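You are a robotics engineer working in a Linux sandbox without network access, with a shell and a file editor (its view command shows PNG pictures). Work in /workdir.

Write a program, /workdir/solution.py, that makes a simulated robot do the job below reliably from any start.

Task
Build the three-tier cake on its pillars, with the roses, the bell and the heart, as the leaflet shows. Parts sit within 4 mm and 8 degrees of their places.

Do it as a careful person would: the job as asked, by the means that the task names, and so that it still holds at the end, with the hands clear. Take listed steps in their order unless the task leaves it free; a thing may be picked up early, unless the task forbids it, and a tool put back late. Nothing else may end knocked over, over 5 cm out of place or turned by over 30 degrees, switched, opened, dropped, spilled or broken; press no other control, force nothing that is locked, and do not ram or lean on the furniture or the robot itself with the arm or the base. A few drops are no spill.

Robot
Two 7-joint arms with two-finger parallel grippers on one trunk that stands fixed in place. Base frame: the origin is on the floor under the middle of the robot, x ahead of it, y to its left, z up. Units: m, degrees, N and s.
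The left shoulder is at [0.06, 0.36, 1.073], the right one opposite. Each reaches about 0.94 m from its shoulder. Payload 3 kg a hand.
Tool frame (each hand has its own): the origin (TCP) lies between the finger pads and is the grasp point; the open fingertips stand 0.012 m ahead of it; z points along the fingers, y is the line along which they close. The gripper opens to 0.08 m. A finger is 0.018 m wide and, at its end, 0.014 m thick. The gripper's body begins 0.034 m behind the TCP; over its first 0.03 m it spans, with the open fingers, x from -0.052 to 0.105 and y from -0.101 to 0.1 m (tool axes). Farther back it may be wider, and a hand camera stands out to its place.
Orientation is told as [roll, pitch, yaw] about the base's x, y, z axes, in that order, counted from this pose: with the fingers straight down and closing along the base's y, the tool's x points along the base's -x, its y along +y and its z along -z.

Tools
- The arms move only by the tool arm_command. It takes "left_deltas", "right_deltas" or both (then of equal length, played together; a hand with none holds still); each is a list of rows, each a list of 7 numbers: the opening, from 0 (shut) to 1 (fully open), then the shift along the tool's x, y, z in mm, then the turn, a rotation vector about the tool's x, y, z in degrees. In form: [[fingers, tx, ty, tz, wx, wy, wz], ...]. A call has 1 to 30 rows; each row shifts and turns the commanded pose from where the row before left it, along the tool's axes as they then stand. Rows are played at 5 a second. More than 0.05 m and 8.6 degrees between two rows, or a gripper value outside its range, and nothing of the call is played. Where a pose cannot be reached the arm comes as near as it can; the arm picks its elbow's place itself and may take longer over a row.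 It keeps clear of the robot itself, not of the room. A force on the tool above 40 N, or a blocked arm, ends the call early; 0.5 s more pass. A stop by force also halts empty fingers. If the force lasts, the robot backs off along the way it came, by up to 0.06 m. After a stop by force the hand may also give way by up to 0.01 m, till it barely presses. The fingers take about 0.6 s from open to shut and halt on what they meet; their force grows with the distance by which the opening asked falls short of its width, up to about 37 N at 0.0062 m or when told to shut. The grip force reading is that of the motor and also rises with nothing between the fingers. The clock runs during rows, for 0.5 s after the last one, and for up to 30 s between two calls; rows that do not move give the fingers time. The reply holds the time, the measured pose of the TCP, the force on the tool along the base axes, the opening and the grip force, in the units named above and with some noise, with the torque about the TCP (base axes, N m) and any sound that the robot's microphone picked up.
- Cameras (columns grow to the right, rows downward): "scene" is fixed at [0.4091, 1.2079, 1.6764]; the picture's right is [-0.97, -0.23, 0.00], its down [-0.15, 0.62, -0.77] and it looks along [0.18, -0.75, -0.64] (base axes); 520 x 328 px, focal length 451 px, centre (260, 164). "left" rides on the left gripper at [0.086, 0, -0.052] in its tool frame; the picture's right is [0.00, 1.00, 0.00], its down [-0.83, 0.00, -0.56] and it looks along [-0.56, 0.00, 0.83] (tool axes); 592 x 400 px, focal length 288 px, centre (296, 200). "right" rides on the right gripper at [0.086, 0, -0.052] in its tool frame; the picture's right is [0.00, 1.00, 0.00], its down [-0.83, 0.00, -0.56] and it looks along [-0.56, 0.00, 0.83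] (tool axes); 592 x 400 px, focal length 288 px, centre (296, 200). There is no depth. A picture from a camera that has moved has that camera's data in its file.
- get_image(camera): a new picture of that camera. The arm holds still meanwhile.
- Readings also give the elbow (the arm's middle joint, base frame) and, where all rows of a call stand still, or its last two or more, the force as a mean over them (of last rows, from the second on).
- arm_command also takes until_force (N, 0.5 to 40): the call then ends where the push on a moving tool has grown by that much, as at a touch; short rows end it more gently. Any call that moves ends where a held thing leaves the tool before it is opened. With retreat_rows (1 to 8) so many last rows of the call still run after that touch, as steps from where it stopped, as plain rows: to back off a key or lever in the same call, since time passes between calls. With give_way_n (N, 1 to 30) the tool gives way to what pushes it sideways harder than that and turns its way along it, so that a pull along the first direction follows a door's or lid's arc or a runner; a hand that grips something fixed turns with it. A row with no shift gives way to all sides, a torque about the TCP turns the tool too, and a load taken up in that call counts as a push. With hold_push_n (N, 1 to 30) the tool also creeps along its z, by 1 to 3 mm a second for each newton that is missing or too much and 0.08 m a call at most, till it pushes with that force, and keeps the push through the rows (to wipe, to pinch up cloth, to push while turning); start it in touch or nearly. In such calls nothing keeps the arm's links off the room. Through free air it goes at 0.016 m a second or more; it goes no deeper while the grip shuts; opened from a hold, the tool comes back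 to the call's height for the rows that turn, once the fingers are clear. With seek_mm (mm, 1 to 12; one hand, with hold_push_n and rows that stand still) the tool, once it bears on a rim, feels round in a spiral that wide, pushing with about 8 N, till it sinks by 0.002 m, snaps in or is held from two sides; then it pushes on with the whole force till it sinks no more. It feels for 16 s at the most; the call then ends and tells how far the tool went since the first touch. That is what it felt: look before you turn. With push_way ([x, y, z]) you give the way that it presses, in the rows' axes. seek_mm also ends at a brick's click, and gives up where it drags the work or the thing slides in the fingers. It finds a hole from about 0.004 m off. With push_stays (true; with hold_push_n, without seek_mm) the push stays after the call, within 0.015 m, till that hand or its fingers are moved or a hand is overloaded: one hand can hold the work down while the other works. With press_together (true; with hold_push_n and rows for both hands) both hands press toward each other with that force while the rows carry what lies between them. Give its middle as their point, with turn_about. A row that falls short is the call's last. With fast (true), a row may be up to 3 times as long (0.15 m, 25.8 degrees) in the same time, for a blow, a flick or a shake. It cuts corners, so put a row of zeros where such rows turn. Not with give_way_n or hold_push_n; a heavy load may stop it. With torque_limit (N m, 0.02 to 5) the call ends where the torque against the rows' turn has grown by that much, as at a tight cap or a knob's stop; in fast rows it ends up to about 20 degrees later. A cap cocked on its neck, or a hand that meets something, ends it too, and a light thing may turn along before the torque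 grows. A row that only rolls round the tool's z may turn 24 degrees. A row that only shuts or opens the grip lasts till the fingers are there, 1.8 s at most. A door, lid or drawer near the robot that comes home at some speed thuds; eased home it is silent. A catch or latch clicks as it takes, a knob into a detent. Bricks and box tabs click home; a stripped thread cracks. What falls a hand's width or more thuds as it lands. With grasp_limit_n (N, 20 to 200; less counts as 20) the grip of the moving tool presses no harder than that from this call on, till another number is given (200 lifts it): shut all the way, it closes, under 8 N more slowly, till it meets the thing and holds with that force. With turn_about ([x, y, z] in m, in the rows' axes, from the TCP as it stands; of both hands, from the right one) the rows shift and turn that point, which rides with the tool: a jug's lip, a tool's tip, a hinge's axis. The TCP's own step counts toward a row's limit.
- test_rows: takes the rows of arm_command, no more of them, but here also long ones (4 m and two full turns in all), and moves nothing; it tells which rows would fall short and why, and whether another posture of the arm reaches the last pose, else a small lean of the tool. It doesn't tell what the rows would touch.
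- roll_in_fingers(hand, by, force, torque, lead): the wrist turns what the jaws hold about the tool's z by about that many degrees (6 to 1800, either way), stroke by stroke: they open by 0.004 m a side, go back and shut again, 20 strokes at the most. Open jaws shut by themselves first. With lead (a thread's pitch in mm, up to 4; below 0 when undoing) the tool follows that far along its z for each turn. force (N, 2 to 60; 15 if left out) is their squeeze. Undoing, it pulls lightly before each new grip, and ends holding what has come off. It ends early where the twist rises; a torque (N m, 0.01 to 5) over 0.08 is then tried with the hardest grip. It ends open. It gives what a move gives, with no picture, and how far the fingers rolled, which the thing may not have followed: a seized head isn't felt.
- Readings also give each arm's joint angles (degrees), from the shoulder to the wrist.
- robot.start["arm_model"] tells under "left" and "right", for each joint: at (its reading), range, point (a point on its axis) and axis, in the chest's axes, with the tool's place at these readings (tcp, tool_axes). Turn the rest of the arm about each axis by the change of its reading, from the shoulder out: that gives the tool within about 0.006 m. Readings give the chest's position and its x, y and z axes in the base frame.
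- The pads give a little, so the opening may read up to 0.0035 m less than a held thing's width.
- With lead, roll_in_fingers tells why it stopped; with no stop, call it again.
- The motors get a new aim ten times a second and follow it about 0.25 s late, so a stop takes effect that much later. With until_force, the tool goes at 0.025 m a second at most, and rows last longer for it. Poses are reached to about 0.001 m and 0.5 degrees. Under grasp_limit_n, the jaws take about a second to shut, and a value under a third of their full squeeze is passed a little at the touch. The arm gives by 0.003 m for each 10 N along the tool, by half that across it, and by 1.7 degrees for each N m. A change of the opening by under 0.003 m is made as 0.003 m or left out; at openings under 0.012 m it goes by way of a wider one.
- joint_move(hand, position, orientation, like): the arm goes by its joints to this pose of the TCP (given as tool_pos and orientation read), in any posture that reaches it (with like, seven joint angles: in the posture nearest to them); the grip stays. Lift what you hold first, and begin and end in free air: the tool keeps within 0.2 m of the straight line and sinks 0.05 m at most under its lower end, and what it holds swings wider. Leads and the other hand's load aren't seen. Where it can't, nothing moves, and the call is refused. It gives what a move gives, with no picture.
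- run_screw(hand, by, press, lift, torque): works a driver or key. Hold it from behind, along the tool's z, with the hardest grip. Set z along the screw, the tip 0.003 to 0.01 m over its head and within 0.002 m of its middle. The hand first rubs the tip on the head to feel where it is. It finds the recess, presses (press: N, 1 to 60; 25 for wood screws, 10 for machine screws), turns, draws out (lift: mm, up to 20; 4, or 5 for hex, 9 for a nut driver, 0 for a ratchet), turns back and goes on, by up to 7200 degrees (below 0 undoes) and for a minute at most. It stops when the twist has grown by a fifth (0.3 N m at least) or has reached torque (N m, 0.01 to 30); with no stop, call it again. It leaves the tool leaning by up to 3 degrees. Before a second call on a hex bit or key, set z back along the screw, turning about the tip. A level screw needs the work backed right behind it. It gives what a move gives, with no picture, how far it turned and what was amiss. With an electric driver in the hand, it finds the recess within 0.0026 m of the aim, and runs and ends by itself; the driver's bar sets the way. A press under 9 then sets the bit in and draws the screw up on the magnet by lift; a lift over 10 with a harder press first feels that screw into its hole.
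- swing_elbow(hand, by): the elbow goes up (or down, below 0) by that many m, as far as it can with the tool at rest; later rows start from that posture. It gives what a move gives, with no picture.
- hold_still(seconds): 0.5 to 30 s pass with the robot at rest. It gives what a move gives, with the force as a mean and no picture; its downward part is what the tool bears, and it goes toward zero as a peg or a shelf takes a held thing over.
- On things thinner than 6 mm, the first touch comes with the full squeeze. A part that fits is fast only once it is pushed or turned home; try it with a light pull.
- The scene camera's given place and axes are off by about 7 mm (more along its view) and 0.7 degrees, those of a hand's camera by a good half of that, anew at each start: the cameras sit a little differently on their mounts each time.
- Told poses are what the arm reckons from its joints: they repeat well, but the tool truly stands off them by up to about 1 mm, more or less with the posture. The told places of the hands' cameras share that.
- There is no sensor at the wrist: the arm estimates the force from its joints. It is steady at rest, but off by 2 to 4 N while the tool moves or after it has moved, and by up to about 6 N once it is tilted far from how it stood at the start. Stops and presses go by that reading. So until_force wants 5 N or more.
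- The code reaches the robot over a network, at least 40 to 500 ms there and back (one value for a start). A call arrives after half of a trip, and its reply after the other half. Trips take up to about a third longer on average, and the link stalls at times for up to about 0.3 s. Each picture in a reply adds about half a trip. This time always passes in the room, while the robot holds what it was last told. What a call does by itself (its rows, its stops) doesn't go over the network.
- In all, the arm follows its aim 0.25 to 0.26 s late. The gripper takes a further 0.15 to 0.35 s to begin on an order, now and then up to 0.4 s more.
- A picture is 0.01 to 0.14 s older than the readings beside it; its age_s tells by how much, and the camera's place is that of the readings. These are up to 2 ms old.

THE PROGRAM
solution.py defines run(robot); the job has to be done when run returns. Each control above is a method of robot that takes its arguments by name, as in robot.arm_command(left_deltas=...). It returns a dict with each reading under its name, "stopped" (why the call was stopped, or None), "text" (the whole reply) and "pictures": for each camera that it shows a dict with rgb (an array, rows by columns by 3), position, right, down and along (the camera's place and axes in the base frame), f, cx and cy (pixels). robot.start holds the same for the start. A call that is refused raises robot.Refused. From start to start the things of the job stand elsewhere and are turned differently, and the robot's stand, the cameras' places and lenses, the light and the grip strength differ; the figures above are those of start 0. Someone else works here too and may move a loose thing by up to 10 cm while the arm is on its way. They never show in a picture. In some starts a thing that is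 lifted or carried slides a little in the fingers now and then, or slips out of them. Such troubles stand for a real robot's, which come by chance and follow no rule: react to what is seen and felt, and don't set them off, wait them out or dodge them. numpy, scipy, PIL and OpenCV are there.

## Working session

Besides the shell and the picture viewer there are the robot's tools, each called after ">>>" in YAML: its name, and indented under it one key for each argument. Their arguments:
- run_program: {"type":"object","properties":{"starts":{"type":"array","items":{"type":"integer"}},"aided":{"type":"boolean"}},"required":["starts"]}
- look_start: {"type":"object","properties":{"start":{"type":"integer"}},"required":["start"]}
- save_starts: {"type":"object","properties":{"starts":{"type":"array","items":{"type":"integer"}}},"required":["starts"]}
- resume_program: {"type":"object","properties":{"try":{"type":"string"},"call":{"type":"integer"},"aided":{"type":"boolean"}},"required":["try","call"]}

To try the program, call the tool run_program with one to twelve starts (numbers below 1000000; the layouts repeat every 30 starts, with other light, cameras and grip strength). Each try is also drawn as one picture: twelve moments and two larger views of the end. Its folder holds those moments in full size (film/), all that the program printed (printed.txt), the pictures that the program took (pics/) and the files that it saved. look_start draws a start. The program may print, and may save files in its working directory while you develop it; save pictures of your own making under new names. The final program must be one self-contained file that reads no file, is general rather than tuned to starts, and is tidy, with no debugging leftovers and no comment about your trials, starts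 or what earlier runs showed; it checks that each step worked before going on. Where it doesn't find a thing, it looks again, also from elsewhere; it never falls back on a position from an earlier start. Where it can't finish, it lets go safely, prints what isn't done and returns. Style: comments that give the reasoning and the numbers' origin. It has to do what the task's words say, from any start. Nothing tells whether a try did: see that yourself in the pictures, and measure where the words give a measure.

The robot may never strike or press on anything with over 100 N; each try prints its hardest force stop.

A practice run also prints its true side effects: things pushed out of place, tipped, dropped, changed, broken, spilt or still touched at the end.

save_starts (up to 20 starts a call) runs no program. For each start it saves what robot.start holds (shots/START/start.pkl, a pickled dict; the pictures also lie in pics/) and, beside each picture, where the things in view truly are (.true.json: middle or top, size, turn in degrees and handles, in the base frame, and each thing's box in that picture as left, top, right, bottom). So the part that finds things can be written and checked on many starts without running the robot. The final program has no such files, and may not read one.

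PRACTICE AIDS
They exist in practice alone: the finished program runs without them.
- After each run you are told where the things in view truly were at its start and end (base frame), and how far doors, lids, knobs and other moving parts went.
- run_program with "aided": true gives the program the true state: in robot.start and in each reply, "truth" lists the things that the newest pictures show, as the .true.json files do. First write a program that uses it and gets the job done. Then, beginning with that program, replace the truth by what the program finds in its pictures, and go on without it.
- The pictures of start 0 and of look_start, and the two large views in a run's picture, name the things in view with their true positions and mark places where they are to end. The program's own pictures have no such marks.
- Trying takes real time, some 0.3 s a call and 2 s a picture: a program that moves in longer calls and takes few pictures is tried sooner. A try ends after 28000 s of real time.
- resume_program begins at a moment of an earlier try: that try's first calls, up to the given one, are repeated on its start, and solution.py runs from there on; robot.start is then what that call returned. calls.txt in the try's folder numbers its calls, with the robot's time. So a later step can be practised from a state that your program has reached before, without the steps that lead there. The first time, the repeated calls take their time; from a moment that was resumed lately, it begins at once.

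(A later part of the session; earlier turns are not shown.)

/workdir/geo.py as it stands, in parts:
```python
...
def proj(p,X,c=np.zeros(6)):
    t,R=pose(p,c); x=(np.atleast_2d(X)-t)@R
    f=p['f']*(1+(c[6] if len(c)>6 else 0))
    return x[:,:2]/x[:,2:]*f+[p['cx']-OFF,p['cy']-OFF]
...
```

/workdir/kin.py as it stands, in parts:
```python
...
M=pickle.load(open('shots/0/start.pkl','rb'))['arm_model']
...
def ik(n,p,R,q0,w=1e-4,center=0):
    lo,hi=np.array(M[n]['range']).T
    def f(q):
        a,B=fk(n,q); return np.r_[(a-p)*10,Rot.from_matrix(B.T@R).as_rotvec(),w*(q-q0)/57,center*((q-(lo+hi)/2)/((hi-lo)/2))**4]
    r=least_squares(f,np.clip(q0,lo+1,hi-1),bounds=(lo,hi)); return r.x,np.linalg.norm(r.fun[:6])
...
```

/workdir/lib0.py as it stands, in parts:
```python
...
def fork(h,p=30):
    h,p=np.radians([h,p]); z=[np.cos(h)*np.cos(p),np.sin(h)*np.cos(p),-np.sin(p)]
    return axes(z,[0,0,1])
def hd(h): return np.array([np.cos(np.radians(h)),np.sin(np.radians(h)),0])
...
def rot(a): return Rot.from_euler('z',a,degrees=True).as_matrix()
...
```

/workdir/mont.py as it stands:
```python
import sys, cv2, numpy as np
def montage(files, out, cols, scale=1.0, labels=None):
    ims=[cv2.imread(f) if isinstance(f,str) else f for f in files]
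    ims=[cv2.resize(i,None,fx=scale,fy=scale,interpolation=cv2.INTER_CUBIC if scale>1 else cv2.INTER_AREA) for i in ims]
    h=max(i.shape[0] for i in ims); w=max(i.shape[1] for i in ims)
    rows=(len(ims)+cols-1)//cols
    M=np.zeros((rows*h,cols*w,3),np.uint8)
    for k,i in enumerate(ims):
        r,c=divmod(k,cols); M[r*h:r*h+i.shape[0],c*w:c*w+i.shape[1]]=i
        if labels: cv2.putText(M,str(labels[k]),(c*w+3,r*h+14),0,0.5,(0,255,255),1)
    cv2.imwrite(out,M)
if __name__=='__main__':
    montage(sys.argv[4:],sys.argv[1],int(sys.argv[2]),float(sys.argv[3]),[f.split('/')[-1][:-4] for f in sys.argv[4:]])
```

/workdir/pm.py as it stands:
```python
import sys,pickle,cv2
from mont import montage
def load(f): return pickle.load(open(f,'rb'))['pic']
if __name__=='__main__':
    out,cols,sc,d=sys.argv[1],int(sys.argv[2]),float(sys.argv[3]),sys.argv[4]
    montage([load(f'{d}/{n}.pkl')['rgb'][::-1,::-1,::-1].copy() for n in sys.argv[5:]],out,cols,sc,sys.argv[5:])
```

View /workdir/v/a.png

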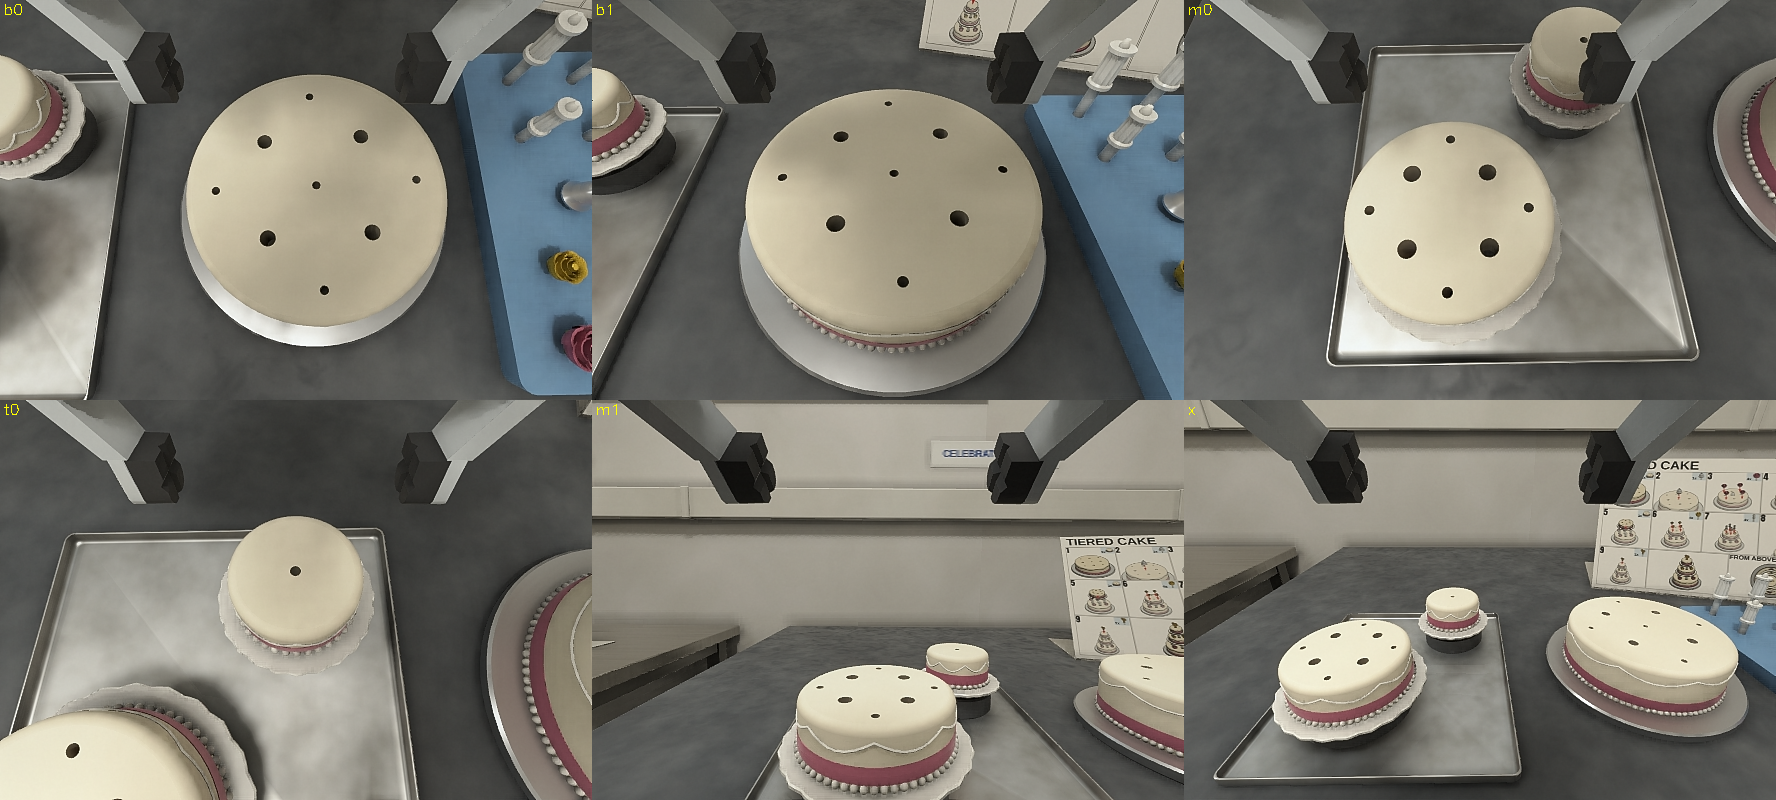

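View /workdir/v/b.png

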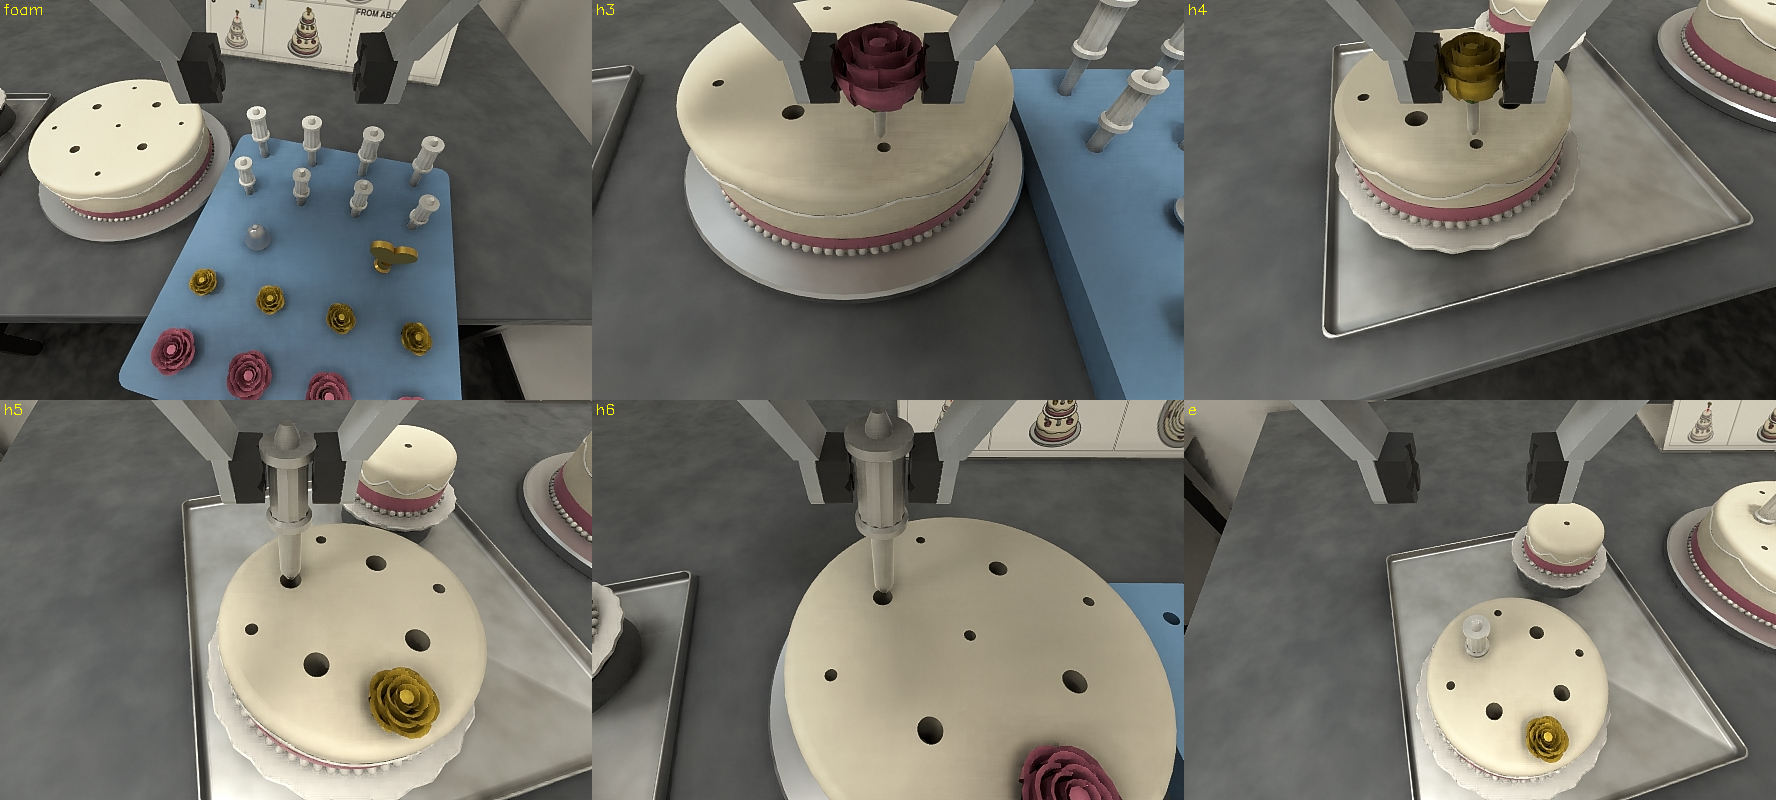

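```bash
cd /workdir && cat runs/021_start0/printed.txt | cut -c1-220; python3 - <<'E'
import pickle,json,numpy as np,glob
lay=pickle.load(open('lay.pkl','rb')); print(type(lay),lay[0])
t=json.load(open('shots/0/pics/000_right.true.json')); print(t if isinstance(t,dict) and len(str(t))<600 else str(t)[:700])
s=pickle.load(open('shots/0/start.pkl','rb')); print(s.keys()); print(s['arm_model']['right']['range'],s['arm_model']['left']['range'])
for i in range(0,30,3):
    s=pickle.load(open(f'shots/{i}/start.pkl','rb')); print(i,s['left_tool_pos'],s['left_orientation'],s['right_tool_pos'],s['right_orientation'],s['chest position'],round(s['pictures']['left']['f']))
E
cat runs/020_start0/solution.py | sed -n '/^def run/,$p'; python3 pm.py v/a.png 3 1 runs/020_start0 a b c d ar dr;  python3 pm.py v/b.png 2 1 runs/021_start0 e er
```

```text
(0, 0, 0) (array([0.717, 0.183, 0.88 ]), -87.0, 1) (array([0.717, 0.183, 0.868]), -87.0, 0) [ 1.  2. -0.] [-1.  1. -1.]
(2, 0, 0) (array([0.718, 0.183, 0.88 ]), -87.0, 0) (array([0.718, 0.183, 0.868]), -87.0, 0) [ 2.  2. -1.] [-1.  2.  1.]
(0, 3, 0) (array([0.715, 0.182, 0.878]), -87.0, 1) (array([0.715, 0.182, 0.868]), -87.0, 0) [ 1.  3. -2.] [-3. -1. -2.]
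(-4, 0, 0) (array([0.711, 0.179, 0.879]), -87.0, 2) (array([0.711, 0.179, 0.874]), -87.0, 0) [ 1.  3. -0.] [-1.  1. -0.]
(0, -5, 0) (array([0.715, 0.174, 0.879]), -86.0, 1) (array([0.715, 0.174, 0.874]), -86.0, 0) [ 2.  1. -1.] [-1.  0.  1.]
(0, 0, 3) (array([0.716, 0.18 , 0.879]), -83.0, 1) (array([0.717, 0.179, 0.872]), -83.0, 4) [1. 2. 1.] [-2.  2.  2.]
(0, 0, 5) (array([0.716, 0.18 , 0.88 ]), -81.0, 2) (array([0.718, 0.179, 0.872]), -83.0, 4) [1. 2. 0.] [-1.  1.  0.]
(0, 0, 7) (array([0.715, 0.18 , 0.881]), -80.0, 1) (array([0.718, 0.179, 0.872]), -82.0, 4) [ 1.  3. -1.] [-2.  2.  1.]
(array([0.713, 0.18 , 0.872]), -88.0, 4, 0.053)
<class 'list'> {'C': ([0.716, 0.183, 0.773], 3.0), 'M': ([0.647, 0.536, 0.794], 1.0), 'T': ([0.783, 0.438, 0.792], 1.0), 'tray': None, 'foam': None, 'leaf': None, 'rose': ([0.603, -0.013, 0.766], 1.0), 'bell': None, 'heart': None}
{'time_s': 0.0, 'things': [{'name': 'bottom cake tier', 'centre': [0.716, 0.183, 0.773], 'size': [0.24, 0.24, 0.067], 'yaw': -87.0, 'tilt': 0, 'foot_top_z': [0.74, 0.807], 'box': [478, 154, 592, 282]}, {'name': 'middle cake tier', 'centre': [0.647, 0.536, 0.794], 'size': [0.156, 0.156, 0.053], 'yaw': -89.0, 'tilt': 0, 'foot_top_z': [0.768, 0.821]}, {'name': 'top cake tier', 'centre': [0.783, 0.438, 0.792], 'size': [0.106, 0.106, 0.049], 'yaw': -89.0, 'tilt': 0, 'foot_top_z': [0.768, 0.817]}, {'name': 'large sugar rose', 'centre': [0.603, -0.013, 0.766], 'size': [0.031, 0.031, 0.043], 'yaw': -89.0, 'tilt': 2, 'foot_top_z': [0.743, 0.788], 'box': [458, 159, 485, 181]}, {'name': 'small sugar ro
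dict_keys(['stopped', 'text', 'clock', 'left_tool_pos', 'left_orientation', 'left_force', 'left_wrist_torque', 'left_width', 'left_grasp_force', 'left_joint angles', 'left_elbow', 'right_tool_pos', 'right_orientation', 'right_force', 'right_wrist_torque', 'right_width', 'right_grasp_force', 'right_joint angles', 'right_elbow', 'chest position', 'chest axes', 'pictures', 'arm_model'])
[[-164.0, 164.0], [-99.0, 99.0], [-164.0, 164.0], [6.0, 174.0], [-164.0, 164.0], [-33.0, 179.0], [-209.0, 119.0]] [[-164.0, 164.0], [-99.0, 99.0], [-164.0, 164.0], [6.0, 174.0], [-164.0, 164.0], [-33.0, 179.0], [-209.0, 119.0]]
0 [0.6154, 0.2536, 1.006] [0.0, 0.1, 0.0] [0.4878, -0.2616, 1.0858] [0.0, 0.0, 0.0] [0.0002, -0.0, 1.0729] 288
3 [0.6417, 0.1856, 1.0613] [0.0, 0.0, 0.0] [0.5404, -0.2437, 1.0408] [0.0, 0.0, 0.1] [-0.0002, 0.0, 1.073] 288
6 [0.6585, 0.2274, 1.0481] [0.0, 0.0, 0.0] [0.6346, -0.2348, 1.0384] [0.0, 0.0, 0.0] [0.0002, 0.0001, 1.0729] 288
9 [0.562, 0.1673, 1.1038] [0.0, 0.0, -0.1] [0.6218, -0.2852, 1.0118] [0.0, 0.0, 0.0] [0.0, 0.0001, 1.073] 288
12 [0.6072, 0.2502, 1.1048] [0.0, 0.0, 0.0] [0.5214, -0.242, 1.0223] [0.0, 0.0, 0.0] [-0.0001, 0.0001, 1.073] 288
15 [0.5035, 0.2254, 1.0532] [0.0, 0.0, 0.0] [0.5696, -0.3653, 1.0309] [0.0, 0.0, 0.0] [0.0002, 0.0, 1.0729] 288
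18 [0.6513, 0.1759, 1.0869] [0.0, 0.0, 0.0] [0.5824, -0.3252, 1.0682] [0.0, 0.0, 0.1] [-0.0001, -0.0001, 1.0729] 288
21 [0.5059, 0.1469, 1.0086] [0.0, -0.1, 0.0] [0.5659, -0.2054, 1.02] [0.0, 0.0, 0.0] [0.0001, -0.0001, 1.0729] 288
24 [0.6319, 0.2807, 1.0081] [0.0, 0.0, 0.0] [0.5629, -0.2369, 1.0122] [0.0, 0.0, 0.0] [0.0, -0.0001, 1.0731] 288
27 [0.4999, 0.1707, 1.0697] [0.0, 0.1, 0.1] [0.4869, -0.1718, 1.0997] [0.0, 0.0, 0.0] [0.0, -0.0001, 1.073] 288
def run(robot):
    L=Arm(robot,'left'); R=Arm(robot,'right')
    C,cy,_,_=T(L,0); M,my,_,_=T(L,1)
    c=[0.694,-0.162]; Y=lean(-20,12); Z=lean(0,12); print(Y[:,2])
    H=C+rot(cy)@[-0.036,0.036,0]; z=0.818
    L.go(([c[0],c[1],0.93],Y),opening=0.5); settle(L,[c[0],c[1],z+0.04],Y); L.go(([c[0],c[1],z],Y),step=0.01); L.grip(0,1,grasp_limit_n=20); print(L.w)
    L.go(([c[0],c[1],z+0.03],Y),step=0.01); L.go(([c[0],c[1],0.95],Y),([H[0],H[1],0.95],Z))
    zt=0.807+(z-0.744); settle(L,[H[0],H[1],zt+0.004],Z)
    L.go((L.cp-[0,0,0.0515],Z),step=0.005,until_force=6); L.grip(0.5); L.go((L.cp+[0,0,0.12],Z),step=0.02)
    L.go(([0.5,0.55,1.0],ori()),opening=1)
    def hands(c,z,yaw,back=0,hl=-98,hr=42,d=0.069):
        out=[]
        for h in (hl,hr):
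            F=fork(h+yaw,40); p=np.r_[c[:2],z]-d*hd(h+yaw)-back*F[:,2]; out.append((p,F))
        return out
    l,r=hands(M,0.767,my,0.12)
    L.jm(*l,like=[-41,30,9,134,72,48,22]); L.st('L')
    R.go(([0.4,-0.1,1.05],ori()),opening=1); R.jm(*r,like=[29,80,40,66,-60,9,-180]); R.st('R')
    def path(a,b,n):
        W=[hands(a[0]+(b[0]-a[0])*k,*(np.array(a[1:])+(np.array(b[1:])-a[1:])*k)) for k in np.linspace(0,1,n+1)[1:]]
        both(L,R,[w[0] for w in W],[w[1] for w in W]); print(T(L,1),L.f.round(),R.f.round(),L.q,R.q)
    path((M,0.767,my,0.12),(M,0.767,my,0.03),6); L.pic('a'); R.pic('ar')
    path((M,0.767,my,0.03),(M,0.767,my,0.0),6); L.pic('b'); R.pic('br')
    path((M,0.767,my,0),(M,0.79,my,0.0),10); L.pic('c'); R.pic('cr')
    path((M,0.79,my,0),(M,0.88,my,0.0),10)
    path((M,0.88,my,0),(C,0.88,cy,0.0),28)
    L.pic('d'); R.pic('dr'); L.still(10); print(T(L,1))
```

View /workdir/v/a.png

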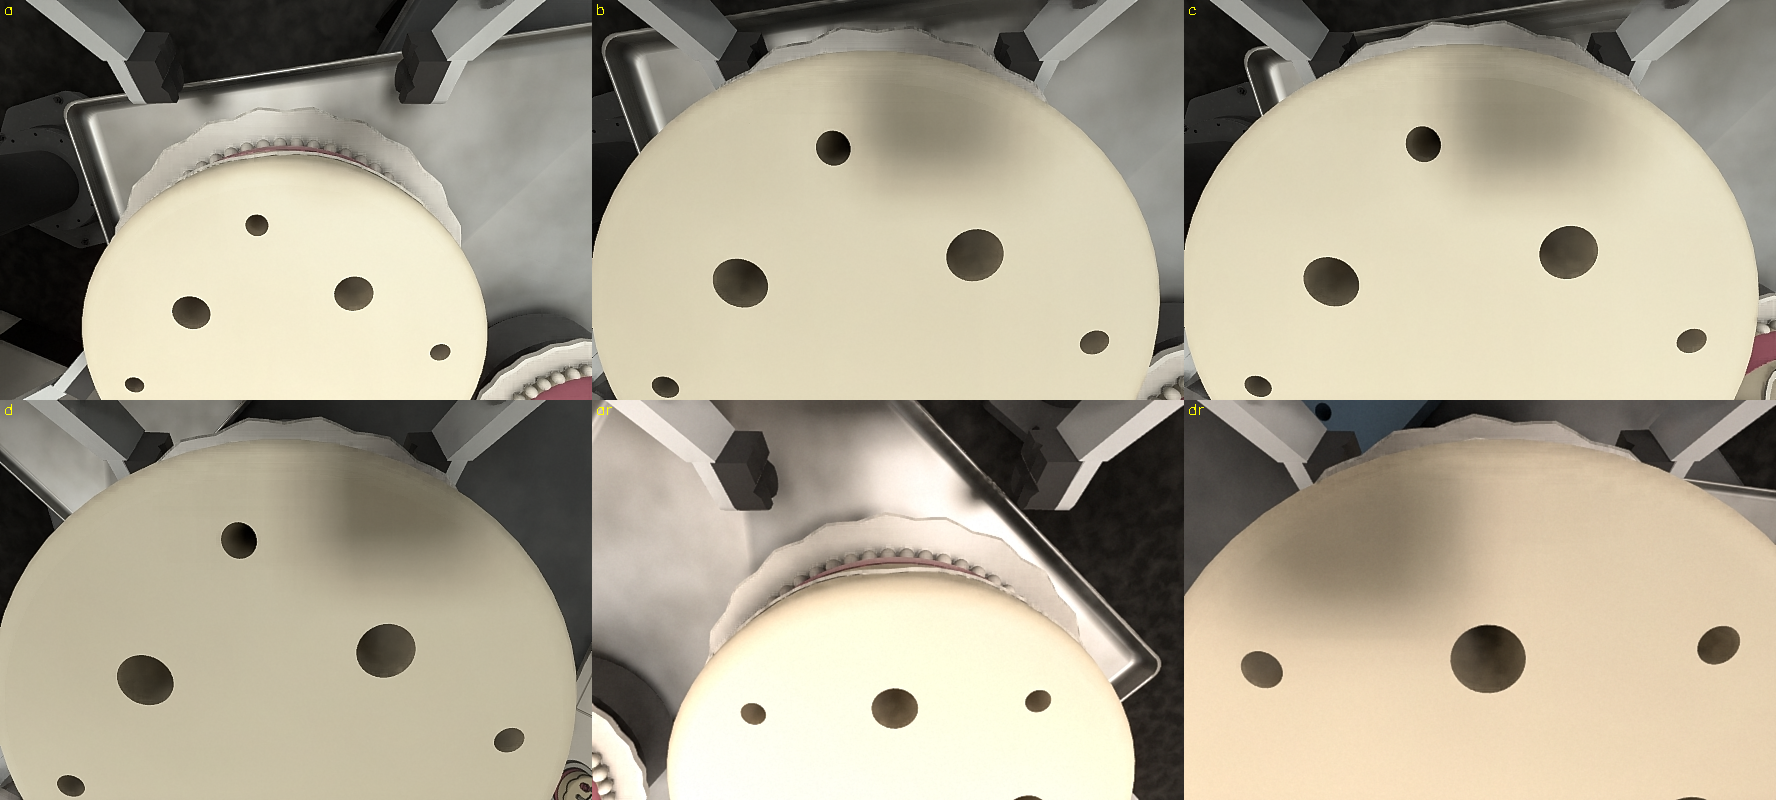

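```bash
cd /workdir && sed -n '/^def run/,$p' runs/008_start0/solution.py; sed -n '/^def run/,$p' runs/019_start0/solution.py | head -24; cut -c1-200 runs/019_start0/printed.txt | head -12; python3 - <<'E'
from geo import *
from mont import montage
ims=[];ls=[]
for n in ['rose','small','bell','heart','short','long']:
    for k in (1,2,3):
        p=load(f'runs/008_start0/{n}{k}.pkl')['pic']; ims.append(p['rgb'][::-1,::-1,::-1][0:260,196:396].copy()); ls.append(n+str(k))
montage(ims,'v/a.png',9,1,ls)
E
```

```text
def run(robot):
    L=Arm(robot,'left'); R=Arm(robot,'right')
    for i,(c,o) in enumerate([([0.60,0.05,0.98],(0,0,40)),([0.55,0.10,0.90],(0,-25,20)),([0.62,0.0,0.9],(0,-25,60))]):
        if i==0: L.go(([0.5,0.45,1.05],ori()))
        R.cam_to(c,ori(*o)); R.still(); R.pic(f'c{i}')
    R.go(([0.6,-0.15,1.0],ori()))
    O=Rot.from_euler('z',-90,degrees=True).as_matrix()@ori(0,-56,0)
    L.cam_to([0.60,0.03,0.93],O); L.still(); L.st('L')
    for n,x,y,z,op in [('rose',0.604,-0.075,0.777,0.6),('small',0.661,-0.073,0.776,0.5),('bell',0.719,-0.041,0.776,0.5),('heart',0.721,-0.165,0.80,0.4),('short',0.777,-0.070,0.800,0.5),('long',0.839,-0.193,0.815,0.5)]:
        Y=ori(0,0,91) if n=='heart' else ori(0,0,1)
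        R.go(([x,-0.2,0.95],Y),([x,y,0.87],Y),opening=op); R.go(([x,y,z],Y),until_force=8); R.st(n); R.pic(n+'0')
        R.grip(0,1,grasp_limit_n=20); R.st(n); R.pic(n+'1')
        R.go(([x,y,z+0.06],Y),step=0.01); R.still(); R.st(n); R.pic(n+'2')
        R.go(([x,-0.2,0.93],Y),([0.6,-0.11,0.96],ori(0,0,90))); R.still(); R.st(n); R.pic(n+'3'); L.pic(n+'4')
        R.go(([x,-0.2,0.93],Y),([x,y,z+0.06],Y)); R.go(([x,y,z],Y),until_force=6,step=0.005); R.still(); R.st(n)
        R.grip(op); R.go(([x,y,0.88],Y))
def run(robot):
    L=Arm(robot,'left'); R=Arm(robot,'right')
    C,cy,_,_=T(L,0); M,my,_,_=T(L,1)
    # tray
    def tp(M,psi):
        g=M+rot(psi)@[-0.0917,-0.145,0]; g[2]=0.7585
        return g,fork(psi-90,65)
    g,F=tp(M,my)
    L.go((g+[0,0,0.15],ori(0,0,my+60)),(g+[0,0,0.12],F),opening=0.3); L.go((g,F),step=0.02); L.grip(0,1); L.st('wall')
    M1=np.array([0.53,0.41,0.794]); psi=cy+35
    L.go(*[tp(M+(M1-M)*k,my+(psi-my)*k) for k in np.linspace(0,1,16)[1:]],step=0.02); L.st('moved'); print(T(L,0),T(L,1),T(L,2))
    L.grip(0.3); L.go((L.cp+[0,0,0.2],L.cR)); print(T(L,1)); L.go(([0.55,0.2,0.98],ori()))
    c=T(L,7)[0]; Y=ori(0,0,0)
    L.go(([c[0],c[1],0.9],Y),opening=0.6); L.go(([c[0],c[1],0.779],Y),step=0.02); L.grip(0,1,grasp_limit_n=20)
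    L.go(([0.465,-0.03,0.779],Y),step=0.008)
    L.grip(0.6); L.go(([0.465,-0.03,0.9],Y)); R.go(([0.35,-0.45,1.1],ori()))
    p6,fy,_,_=T(L,6); p10=T(L,10)[0]; p14=T(L,14)[0]; p18=2*p14-p10
    print(fy,[np.linalg.norm(p[:2]-[0.06,0.36]) for p in (p6,p18)])
    for c,h in [(p6,[1,-1]),(p10,[1,1]),(p14,[-1,-1]),(p18,[-1,1])]:
        H=C+rot(cy)@[0.036*h[0],0.036*h[1],0]; z=0.818; Y=ori(0,0,fy); Z=ori(0,0,cy)
        L.go(([c[0],c[1],0.95],Y),opening=0.5); settle(L,[c[0],c[1],z+0.04],Y); L.go(([c[0],c[1],z],Y),step=0.01); L.grip(0,1,grasp_limit_n=20)
        L.go(([c[0],c[1],z+0.03],Y),step=0.01); L.go(([c[0],c[1],0.95],Y),([H[0],H[1],0.95],Z))
        zt=0.807+(z-0.744); settle(L,[H[0],H[1],zt+0.004],Z)
        L.go((L.cp-[0,0,0.0525],Z),step=0.005,until_force=6); L.grip(0.5); L.go((L.cp+[0,0,0.12],Z),step=0.02)
wall [0.5577 0.3903 0.7583] [-0.1 24.8 91.1] F [-0.12, 0.53, 0.05] T [-0.08, 0.08, 0.09] w 0.003 36.6 [-8.5, 30.3, 1.4, 129.0, 48.2, 33.1, 40.1] []
moved [0.5471 0.2412 0.7582] [ -0.2  24.9 128. ] F [ 0.8  4.6 -1.1] T [0.05, 0.33, -0.05] w 0.003 36.7 [-0.4, 31.6, 18.6, 130.3, 95.9, 5.3, 46.8] []
(array([0.716, 0.183, 0.773]), 3.0, 0, [0.74, 0.807]) (array([0.533, 0.412, 0.794]), 38.0, 0, [0.768, 0.821]) (array([0.701, 0.416, 0.792]), 38.0, 0, [0.768, 0.817])
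(array([0.533, 0.412, 0.794]), 38.0, 0, [0.768, 0.821])
-2.0 [np.float64(0.7281957154501804), np.float64(0.8212429603960084)]
STOP stopped in row 11 (left hand): the force on the tool passed 
SHORT left [ 0.694 -0.162  0.95 ] [ 0.6922 -0.1327  0.9499] [35.1, 69.7, 11.0, 25.3, -10.4, 85.7, 38.3]
SHORT left [ 0.694 -0.162  0.858] [ 0.6909 -0.1379  0.9308] [35.4, 70.5, 10.8, 26.6, -10.3, 83.5, 38.7]
SHORT left [ 0.694  -0.162   0.9308] [ 0.691 -0.138  0.931] [35.4, 70.5, 10.8, 26.5, -10.3, 83.5, 38.7]
SHORT left [ 0.694 -0.162  0.931] [ 0.6899 -0.1389  0.9313] [36.0, 72.6, 10.3, 22.7, -10.0, 85.1, 38.5]
SHORT left [ 0.694  -0.162   0.9313] [ 0.6896 -0.1408  0.9309] [35.8, 71.0, 10.3, 25.7, -9.9, 83.7, 38.3]
SHORT left [ 0.694 -0.162  0.818] [ 0.6889 -0.1453  0.9021] [37.2, 71.3, 5.5, 29.0, -5.5, 79.7, 37.9]
```

View /workdir/v/a.png

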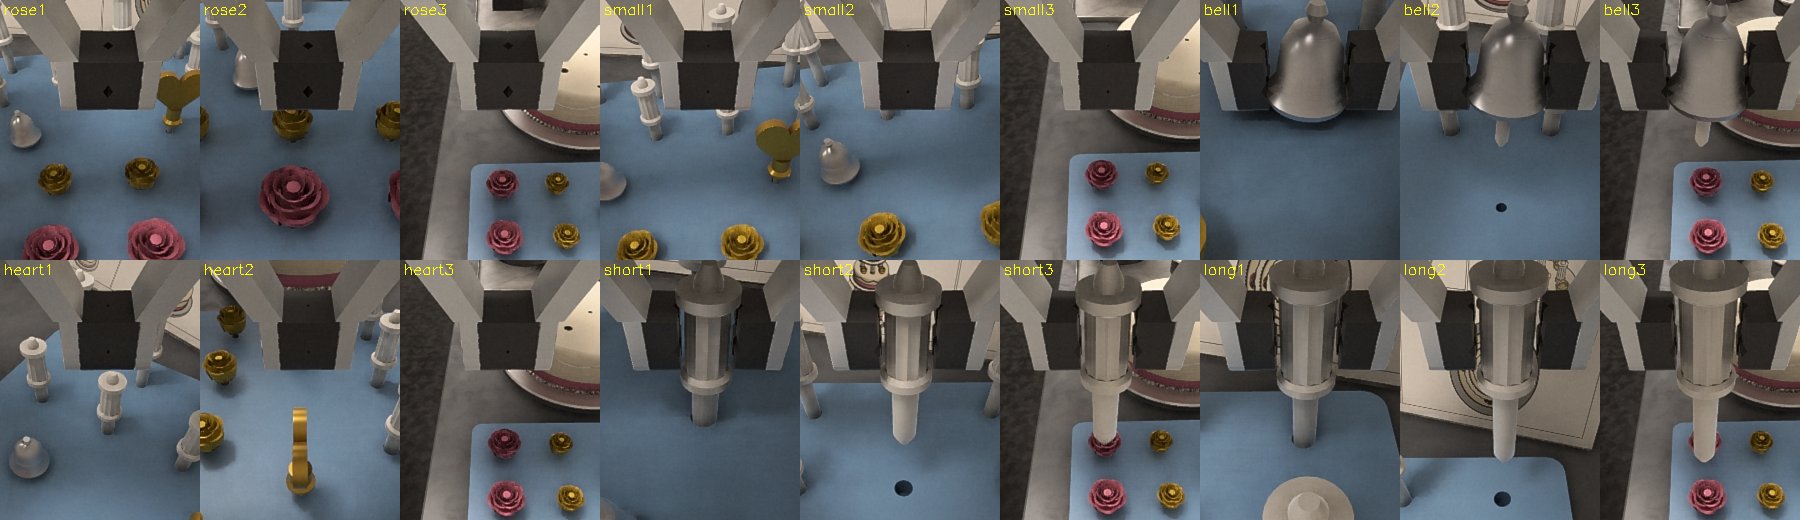

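```bash
cd /workdir && cat > t7.py <<'E'
from kin import *
from lib0 import fork,hd,rot
lay=pickle.load(open('lay.pkl','rb'))
def P(c,z,h,d): return np.r_[np.array(c)[:2]-d*hd(h)[:2],z]
def gap(tc,psi,C):
    v=np.abs(rot(-psi)[:2,:2]@(np.array(C[:2])-tc))-[0.1475,0.1325]
    return np.linalg.norm(np.maximum(v,0))-0.12
def pose(C,psi,x,off):
    y=0.7
    while gap(np.array([x,y]),psi,C)>0.01: y-=0.001
    return np.array([x,y])+rot(psi)[:2,:2]@off
Cs=np.array([l['C'][0][:2]+[l['C'][1]] for l in lay]); print(np.round(Cs[np.argsort(Cs[:,1]-0.5*Cs[:,0])[[0,1,-3,-2,-1]]],3), np.argsort(Cs[:,1]-0.5*Cs[:,0]), np.argsort(Cs[:,2]))
print([round(l['M'][1]-l['T'][1]) for l in lay])
lo,hi=np.array(M['right']['range']).T
def show(tag,p,R,likes):
    o=''
    for k in likes:
        q,e=ik('right',p,R,np.array(k,float),1e-4,0.01); o+=f' | {q.round().astype(int).tolist()} e{e:.3f}'
    print(tag,p.round(3),o)
for C in ([0.712,0.235],[0.765,0.182]):
    for psi in (20,35):
        c=pose(C,psi,0.58,[-0.0545,0.0405]); show(f'M{psi}',P(c,0.767,psi+42,0.074),fork(psi+42,40),[[29,80,40,66,-60,9,-180],[63,77,-7,50,82,19,92]])
    for psi in (-25,-35,-50):
        c=pose(C,psi,0.565,[0.0815,-0.0605]); show(f'T{psi}',P(c,0.767,psi+65,0.046),fork(psi+65,40),[[55,76,-2,51,-72,18,-91]])
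for C in ([0.765,0.235],[0.712,0.182]):
  for cy in (-15,15):
    show(f'pM{cy}',P(C,0.84,cy+42,0.074),fork(cy+42,40),[[29,80,40,66,-60,9,-180],[63,77,-7,50,82,19,92]])
    show(f'pT{cy}',P(C,0.925,cy+65,0.046),fork(cy+65,40),[[55,76,-2,51,-72,18,-91]])
E
python3 t7.py
```

```text
[[ 0.765  0.182  2.   ]
 [ 0.742  0.186  7.   ]
 [ 0.748  0.233 -2.   ]
 [ 0.747  0.235 -2.   ]
 [ 0.726  0.225  4.   ]] [25 16  3 27 22 21  5  1  0 13 29 19  4 26 23  9  7 28 10 24 15  8 18 17
  6  2 11 14 20 12] [17  1  6  7 28 15 13  5  2 26 23 20 14 24 22  9 27 25  3 18  0  8 21 12
 29 11  4 16 10 19]
[0, 0, 0, 0, 0, 0, 0, 0, 0, 0, 0, 0, 0, 0, 0, 0, 0, 0, 0, 0, 0, 0, 0, 0, 0, 0, 0, 0, 0, 0]
M20 [0.48  0.42  0.767]  | [56, 88, 8, 40, -25, 3, -164] e0.000 | [76, 90, -28, 36, 90, 10, 119] e0.124
M35 [0.495 0.393 0.767]  | [36, 90, 43, 50, -47, 6, -190] e0.000 | [67, 80, -11, 47, 81, 16, 100] e0.000
T-25 [0.578 0.408 0.767]  | [63, 95, -28, 27, 0, 13, -143] e0.317
T-35 [0.557 0.389 0.767]  | [67, 96, -39, 27, 0, 20, -125] e0.076
T-50 [0.527 0.36  0.767]  | [62, 77, -4, 48, -64, 34, -84] e0.000
M20 [0.48  0.348 0.767]  | [41, 75, 18, 58, -106, 0, -98] e0.000 | [66, 72, 1, 57, 102, -3, 80] e0.000
M35 [0.495 0.302 0.767]  | [23, 78, 35, 73, -81, -5, -153] e0.000 | [52, 62, 10, 73, 103, 9, 57] e0.000
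T-25 [0.578 0.29  0.767]  | [44, 71, 5, 60, -99, 7, -81] e0.000
T-35 [0.557 0.261 0.767]  | [53, 62, -5, 73, -102, 12, -60] e0.000
T-50 [0.527 0.263 0.767]  | [61, 59, -9, 80, -85, 25, -60] e0.000
pM-15 [0.699 0.201 0.84 ]  | [33, 64, 8, 65, -85, 12, -95] e0.000 | [60, 72, -18, 58, 90, -7, 119] e0.132
pT-15 [0.735 0.2   0.925]  | [11, 69, 42, 64, -61, 12, -161] e0.000
pM15 [0.725 0.173 0.84 ]  | [6, 78, 45, 67, -62, 6, -174] e0.000 | [48, 64, -11, 65, 87, 17, 92] e0.000
pT15 [0.757 0.19  0.925]  | [2, 99, 95, 53, -79, 43, -209] e0.108
pM-15 [0.646 0.148 0.84 ]  | [31, 51, 7, 84, -113, 12, -65] e0.000 | [64, 61, -20, 71, 127, -10, 83] e0.000
pT-15 [0.682 0.147 0.925]  | [38, 59, -14, 55, -123, -27, -57] e0.000
pM15 [0.672 0.12  0.84 ]  | [-2, 68, 41, 83, -95, 0, -138] e0.000 | [34, 51, 10, 84, 102, 8, 61] e0.000
pT15 [0.704 0.137 0.925]  | [17, 74, 31, 35, -160, -33, -72] e0.266
```

```bash
cd /workdir && python3 pm.py v/a.png 3 1 runs/008_start0 c0 c1 c2 long4 bell4 short4
```

```text
(no output)
```

View /workdir/v/a.png

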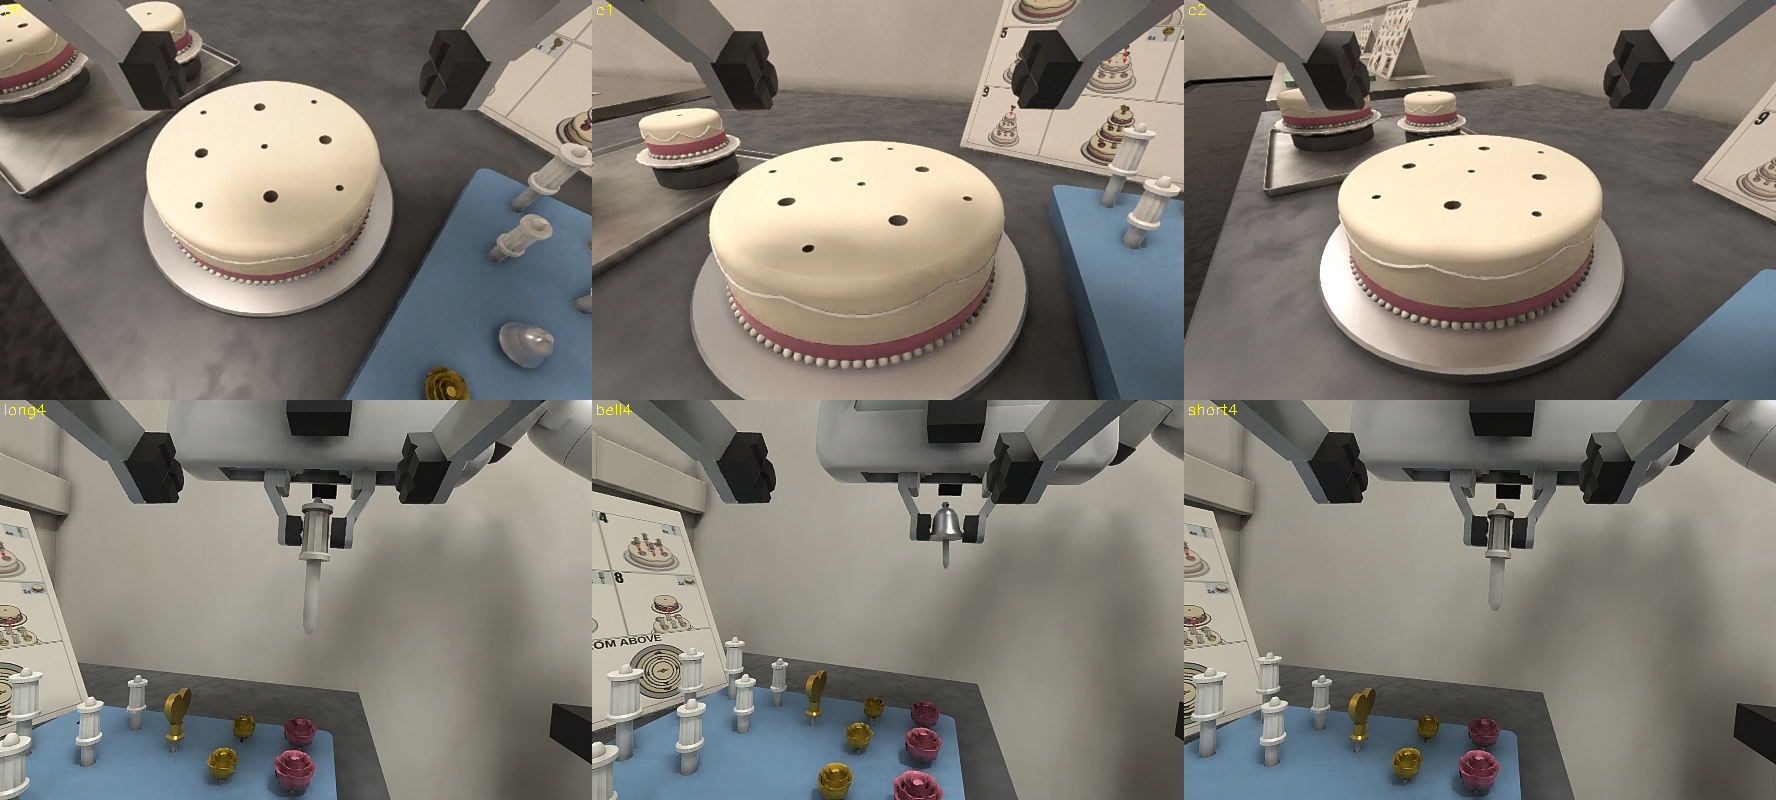

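```bash
cd /workdir && df -h . | tail -1; ls runs/020_start0/pics; head -c 600 runs/020_start0/pics/$(ls runs/020_start0/pics | grep json | tail -1); echo; head -8 runs/020_start0/calls.txt | cut -c1-150; du -sh runs/020_start0; python3 t1.py; python3 - <<'E'
import json,glob,numpy as np
from lib0 import rot
for i in range(30):
    th={}
    for c in ('right','left','scene'):
        for t in json.load(open(f'shots/{i}/pics/000_{c}.true.json'))['things']: th[(t['name'],tuple(t['centre']))]=t
    P=[t for t in th.values() if 'tier' not in t['name']]
    if i in (0,5): print([(t['name'][:12],t['centre'],t['size'],t['foot_top_z']) for t in P if t['name'][:5] not in ('large','small','short','long ')])
    y=np.median([t['yaw']+90 for t in P]); L=np.array([t['centre'] for t in P if t['name'].startswith('large')])
    if len(L)==4 and i%4==0:
        o=L.mean(0); print(i,y,o.round(3),[(t['name'][:2],*(rot(-y)@(t['centre']-o)*1000)[:2].round().astype(int).tolist()) for t in P])
E
```

```text
/dev/vda        252G  1.7G   80G   3% /
118_left.json
118_left.png
119_right.json
119_right.png
121_left.json
121_left.png
122_right.json
122_right.png
124_left.json
124_left.png
125_right.json
125_right.png
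129_left.json
129_left.png
130_right.json
130_right.png
{"position": [0.6791, 0.1456, 0.9796], "right": [0.7058, -0.7084, 0.0021], "down": [-0.6818, -0.68, -0.2698], "along": [0.1925, 0.189, -0.963], "f": 288.3, "cx": 296.0, "cy": 200.0, "age_s": 0.094}
1 3.3 s arm_command
2 5.2 s arm_command
3 6.6 s arm_command
4 10.3 s arm_command
5 11.7 s arm_command
6 13.4 s arm_command
7 17.6 s arm_command
8 19.9 s arm_command
12M	runs/020_start0
[-0.0011 -0.0037 -0.0029 -0.0003  0.0055 -0.0035 -0.0039] [-0.0191  0.3169 -0.1986] 0.3156597914579252
0 3 [0.6434 0.1811 0.8056] 0.0727 [5.8 5.9 5.6]
1 4 [0.677  0.219  0.8056] 0.0531 [10.8 10.9 10.4 10.7]
2 4 [0.681  0.1475 0.8059] 0.0498 [10.7 10.7 10.3 10.6]
3 5 [0.7106 0.2568 0.8057] 0.074 [5.8 5.8 5.  5.1 5.5]
4 4 [0.7148 0.1853 0.8057] 0.0026 [5.8 5.8 5.4 5.6]
5 4 [0.7187 0.1139 0.8059] 0.0692 [5.8 5.8 5.2 5.6]
6 4 [0.7486 0.2233 0.8054] 0.0518 [10.9 10.7 10.1 10.6]
7 4 [0.7525 0.1516 0.8056] 0.0482 [10.8 10.7 10.1 10.4]
8 3 [0.7866 0.1895 0.8051] 0.0709 [5.8 5.6 5.6]
10 3 [0.5983 0.5368 0.8199] 0.0487 [5.9 5.7 5.7]
11 3 [0.6217 0.5607 0.8198] 0.0353 [10.9 10.6 10.6]
12 3 [0.6226 0.5139 0.8198] 0.033 [10.9 10.5 10.7]
13 3 [0.6449 0.5851 0.8197] 0.0491 [5.9 5.6 5.2]
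14 4 [0.6464 0.4903 0.8197] 0.0457 [5.9 5.3 5.4 5.6]
15 4 [0.6693 0.5146 0.8197] 0.0309 [10.8 10.3 10.4 10.5]
16 3 [0.6687 0.5615 0.8196] 0.0335 [10.9 10.3 10.4]
17 4 [0.6935 0.539  0.8192] 0.0466 [5.8 6.  5.3 5.6]
18 2 [0.7828 0.4408 0.8147] 0.1659 [6.  5.3]
b0 [-0.5772  0.0177]
b1 [ 0.6319 -0.0852]
m0 [-0.2003  0.0718]
t0 [-0.1119 -0.1747]
m1 [0.3982 0.2366]
x [ 0.0109 -0.2764]
s [-0.1454  0.1823]
[]
0 1.0 [ 0.605 -0.106  0.766] [('la', 0, 93), ('sm', 57, 94), ('sh', 173, 95), ('lo', 233, 95), ('la', 0, 31), ('sm', 57, 32), ('sh', 173, 33), ('lo', 233, 33), ('la', 0, -31), ('sm', 57, -30), ('sh', 173, -29), ('lo', 233, -29), ('la', 1, -93)]
4 -1.0 [ 0.59  -0.094  0.766] [('la', 0, 93), ('sm', 57, 93), ('sh', 173, 92), ('lo', 233, 92), ('la', 0, 31), ('sm', 57, 31), ('sh', 174, 30), ('lo', 234, 30), ('la', 0, -31), ('sm', 57, -31), ('sh', 173, -32), ('lo', 233, -32), ('la', 0, -93)]
[]
8 -1.0 [ 0.591 -0.126  0.766] [('la', 1, 93), ('sm', 58, 94), ('sh', 174, 93), ('lo', 234, 93), ('la', 0, 31), ('sm', 58, 32), ('sh', 174, 31), ('lo', 234, 31), ('la', 0, -31), ('sm', 57, -30), ('sh', 173, -31), ('lo', 233, -31), ('la', 0, -93)]
12 1.0 [ 0.608 -0.072  0.766] [('la', 0, 93), ('sm', 57, 94), ('sh', 173, 93), ('lo', 233, 93), ('la', 0, 31), ('sm', 57, 32), ('sh', 173, 31), ('lo', 233, 31), ('la', 0, -31), ('sm', 57, -30), ('sh', 173, -31), ('lo', 233, -31), ('la', 0, -93)]
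16 2.0 [ 0.612 -0.139  0.766] [('la', 0, 93), ('sm', 57, 93), ('sh', 173, 92), ('lo', 233, 92), ('la', 0, 31), ('sm', 57, 31), ('sh', 173, 30), ('lo', 233, 30), ('la', 0, -31), ('sm', 57, -31), ('sh', 173, -31), ('lo', 233, -32), ('la', 0, -93)]
20 -1.0 [ 0.58  -0.098  0.766] [('la', 0, 93), ('sm', 57, 94), ('sh', 173, 94), ('lo', 233, 94), ('la', 0, 31), ('sm', 57, 32), ('sh', 173, 32), ('lo', 233, 32), ('la', 0, -31), ('sm', 57, -30), ('sh', 173, -30), ('lo', 233, -30), ('la', 0, -93)]
24 6.0 [ 0.588 -0.121  0.766] [('la', -1, 93), ('sm', 57, 94), ('sh', 172, 95), ('lo', 233, 95), ('la', 0, 31), ('sm', 57, 32), ('sh', 173, 33), ('lo', 233, 34), ('la', 0, -31), ('sm', 58, -30), ('sh', 173, -30), ('lo', 234, -29), ('la', 1, -93)]
28 4.0 [ 0.593 -0.117  0.766] [('la', 0, 93), ('sm', 57, 94), ('sh', 174, 93), ('lo', 234, 93), ('la', 0, 31), ('sm', 57, 32), ('sh', 173, 31), ('lo', 233, 31), ('la', 0, -31), ('sm', 57, -30), ('sh', 173, -30), ('lo', 233, -30), ('la', 0, -93)]
```

```bash
cd /workdir && cat > t8.py <<'E'
from geo import *
import json
from lib0 import rot
lay=load('lay.pkl')
rows={}
for i in range(30):
    s=load(f'shots/{i}/start.pkl'); th={}
    for c in ('right','left','scene'):
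        for t in json.load(open(f'shots/{i}/pics/000_{c}.true.json'))['things']: th[(t['name'],tuple(t['centre']))]=t
    for c in ('left','right'):
        p=s['pictures'][c]
        def col(X,r=2):
            u,v=proj(p,np.array(X))[0].round().astype(int)
            if 6<u<586 and 6<v<280: return np.median(p['rgb'][v-r:v+r+1,u-r:u+r+1].reshape(-1,3),0)
        C=np.array(lay[i]['C'][0]); out={'cream':col([C[0]-0.03,C[1],0.807]),'table':col([C[0]-0.15,C[1]+0.02,0.74],5)}
        L=[t['centre'] for t in th.values() if t['name'].startswith('large')]; S=[t['centre'] for t in th.values() if t['name'].startswith('small')]
        if L: out['pink']=col(np.array(L[0])+[0,0,0.014],3); out['blue']=col(np.array(L[0])+[0.02,-0.031,-0.006])
        if S: out['yellow']=col(np.array(S[0])+[0,0,0.012],2)
        for k,v in out.items():
            if v is not None: rows.setdefault(k,[]).append(v)
for k,v in rows.items():
    v=np.array(v); h=cv2.cvtColor(v[None].astype(np.float32)/255,cv2.COLOR_RGB2HSV)[0]
    print(k,len(v),'H',np.percentile(h[:,0],[0,10,50,90,100]).round(),'S',np.percentile(h[:,1],[0,10,50,90,100]).round(2),'V',np.percentile(h[:,2],[0,10,50,90,100]).round(2),'(B-R)/(B+R)',np.percentile((v[:,2]-v[:,0])/(v[:,2]+v[:,0]),[0,10,50,90,100]).round(2))
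from mont import montage
montage([load(f'shots/{i}/start.pkl')['pictures']['left']['rgb'][::-1,::-1,::-1].copy() for i in range(30)],'v/a.png',6,0.5,[str(i) for i in range(30)])
E
python3 t8.py
```

```text
cream 32 H [  0.  37.  43.  60. 300.] S [0.   0.03 0.17 0.24 0.25] V [0.55 0.64 0.79 1.   1.  ] (B-R)/(B+R) [-0.14 -0.14 -0.09 -0.02  0.  ]
table 31 H [  0.   0.  90. 192. 210.] S [0.   0.01 0.03 0.11 0.12] V [0.22 0.28 0.34 0.41 0.47] (B-R)/(B+R) [-0.06 -0.05 -0.01  0.02  0.06]
pink 59 H [341. 344. 348. 352. 355.] S [0.39 0.44 0.5  0.56 0.77] V [0.17 0.26 0.39 0.57 0.76] (B-R)/(B+R) [-0.51 -0.31 -0.25 -0.2  -0.17]
blue 59 H [204. 206. 210. 326. 353.] S [0.16 0.25 0.32 0.39 0.53] V [0.39 0.44 0.6  0.7  0.83] (B-R)/(B+R) [-0.31 -0.06  0.18  0.23  0.25]
yellow 59 H [ 39.  41.  44.  47. 120.] S [0.06 0.71 0.81 0.88 0.98] V [0.2  0.26 0.35 0.56 0.74] (B-R)/(B+R) [-0.96 -0.79 -0.68 -0.55  0.  ]
```

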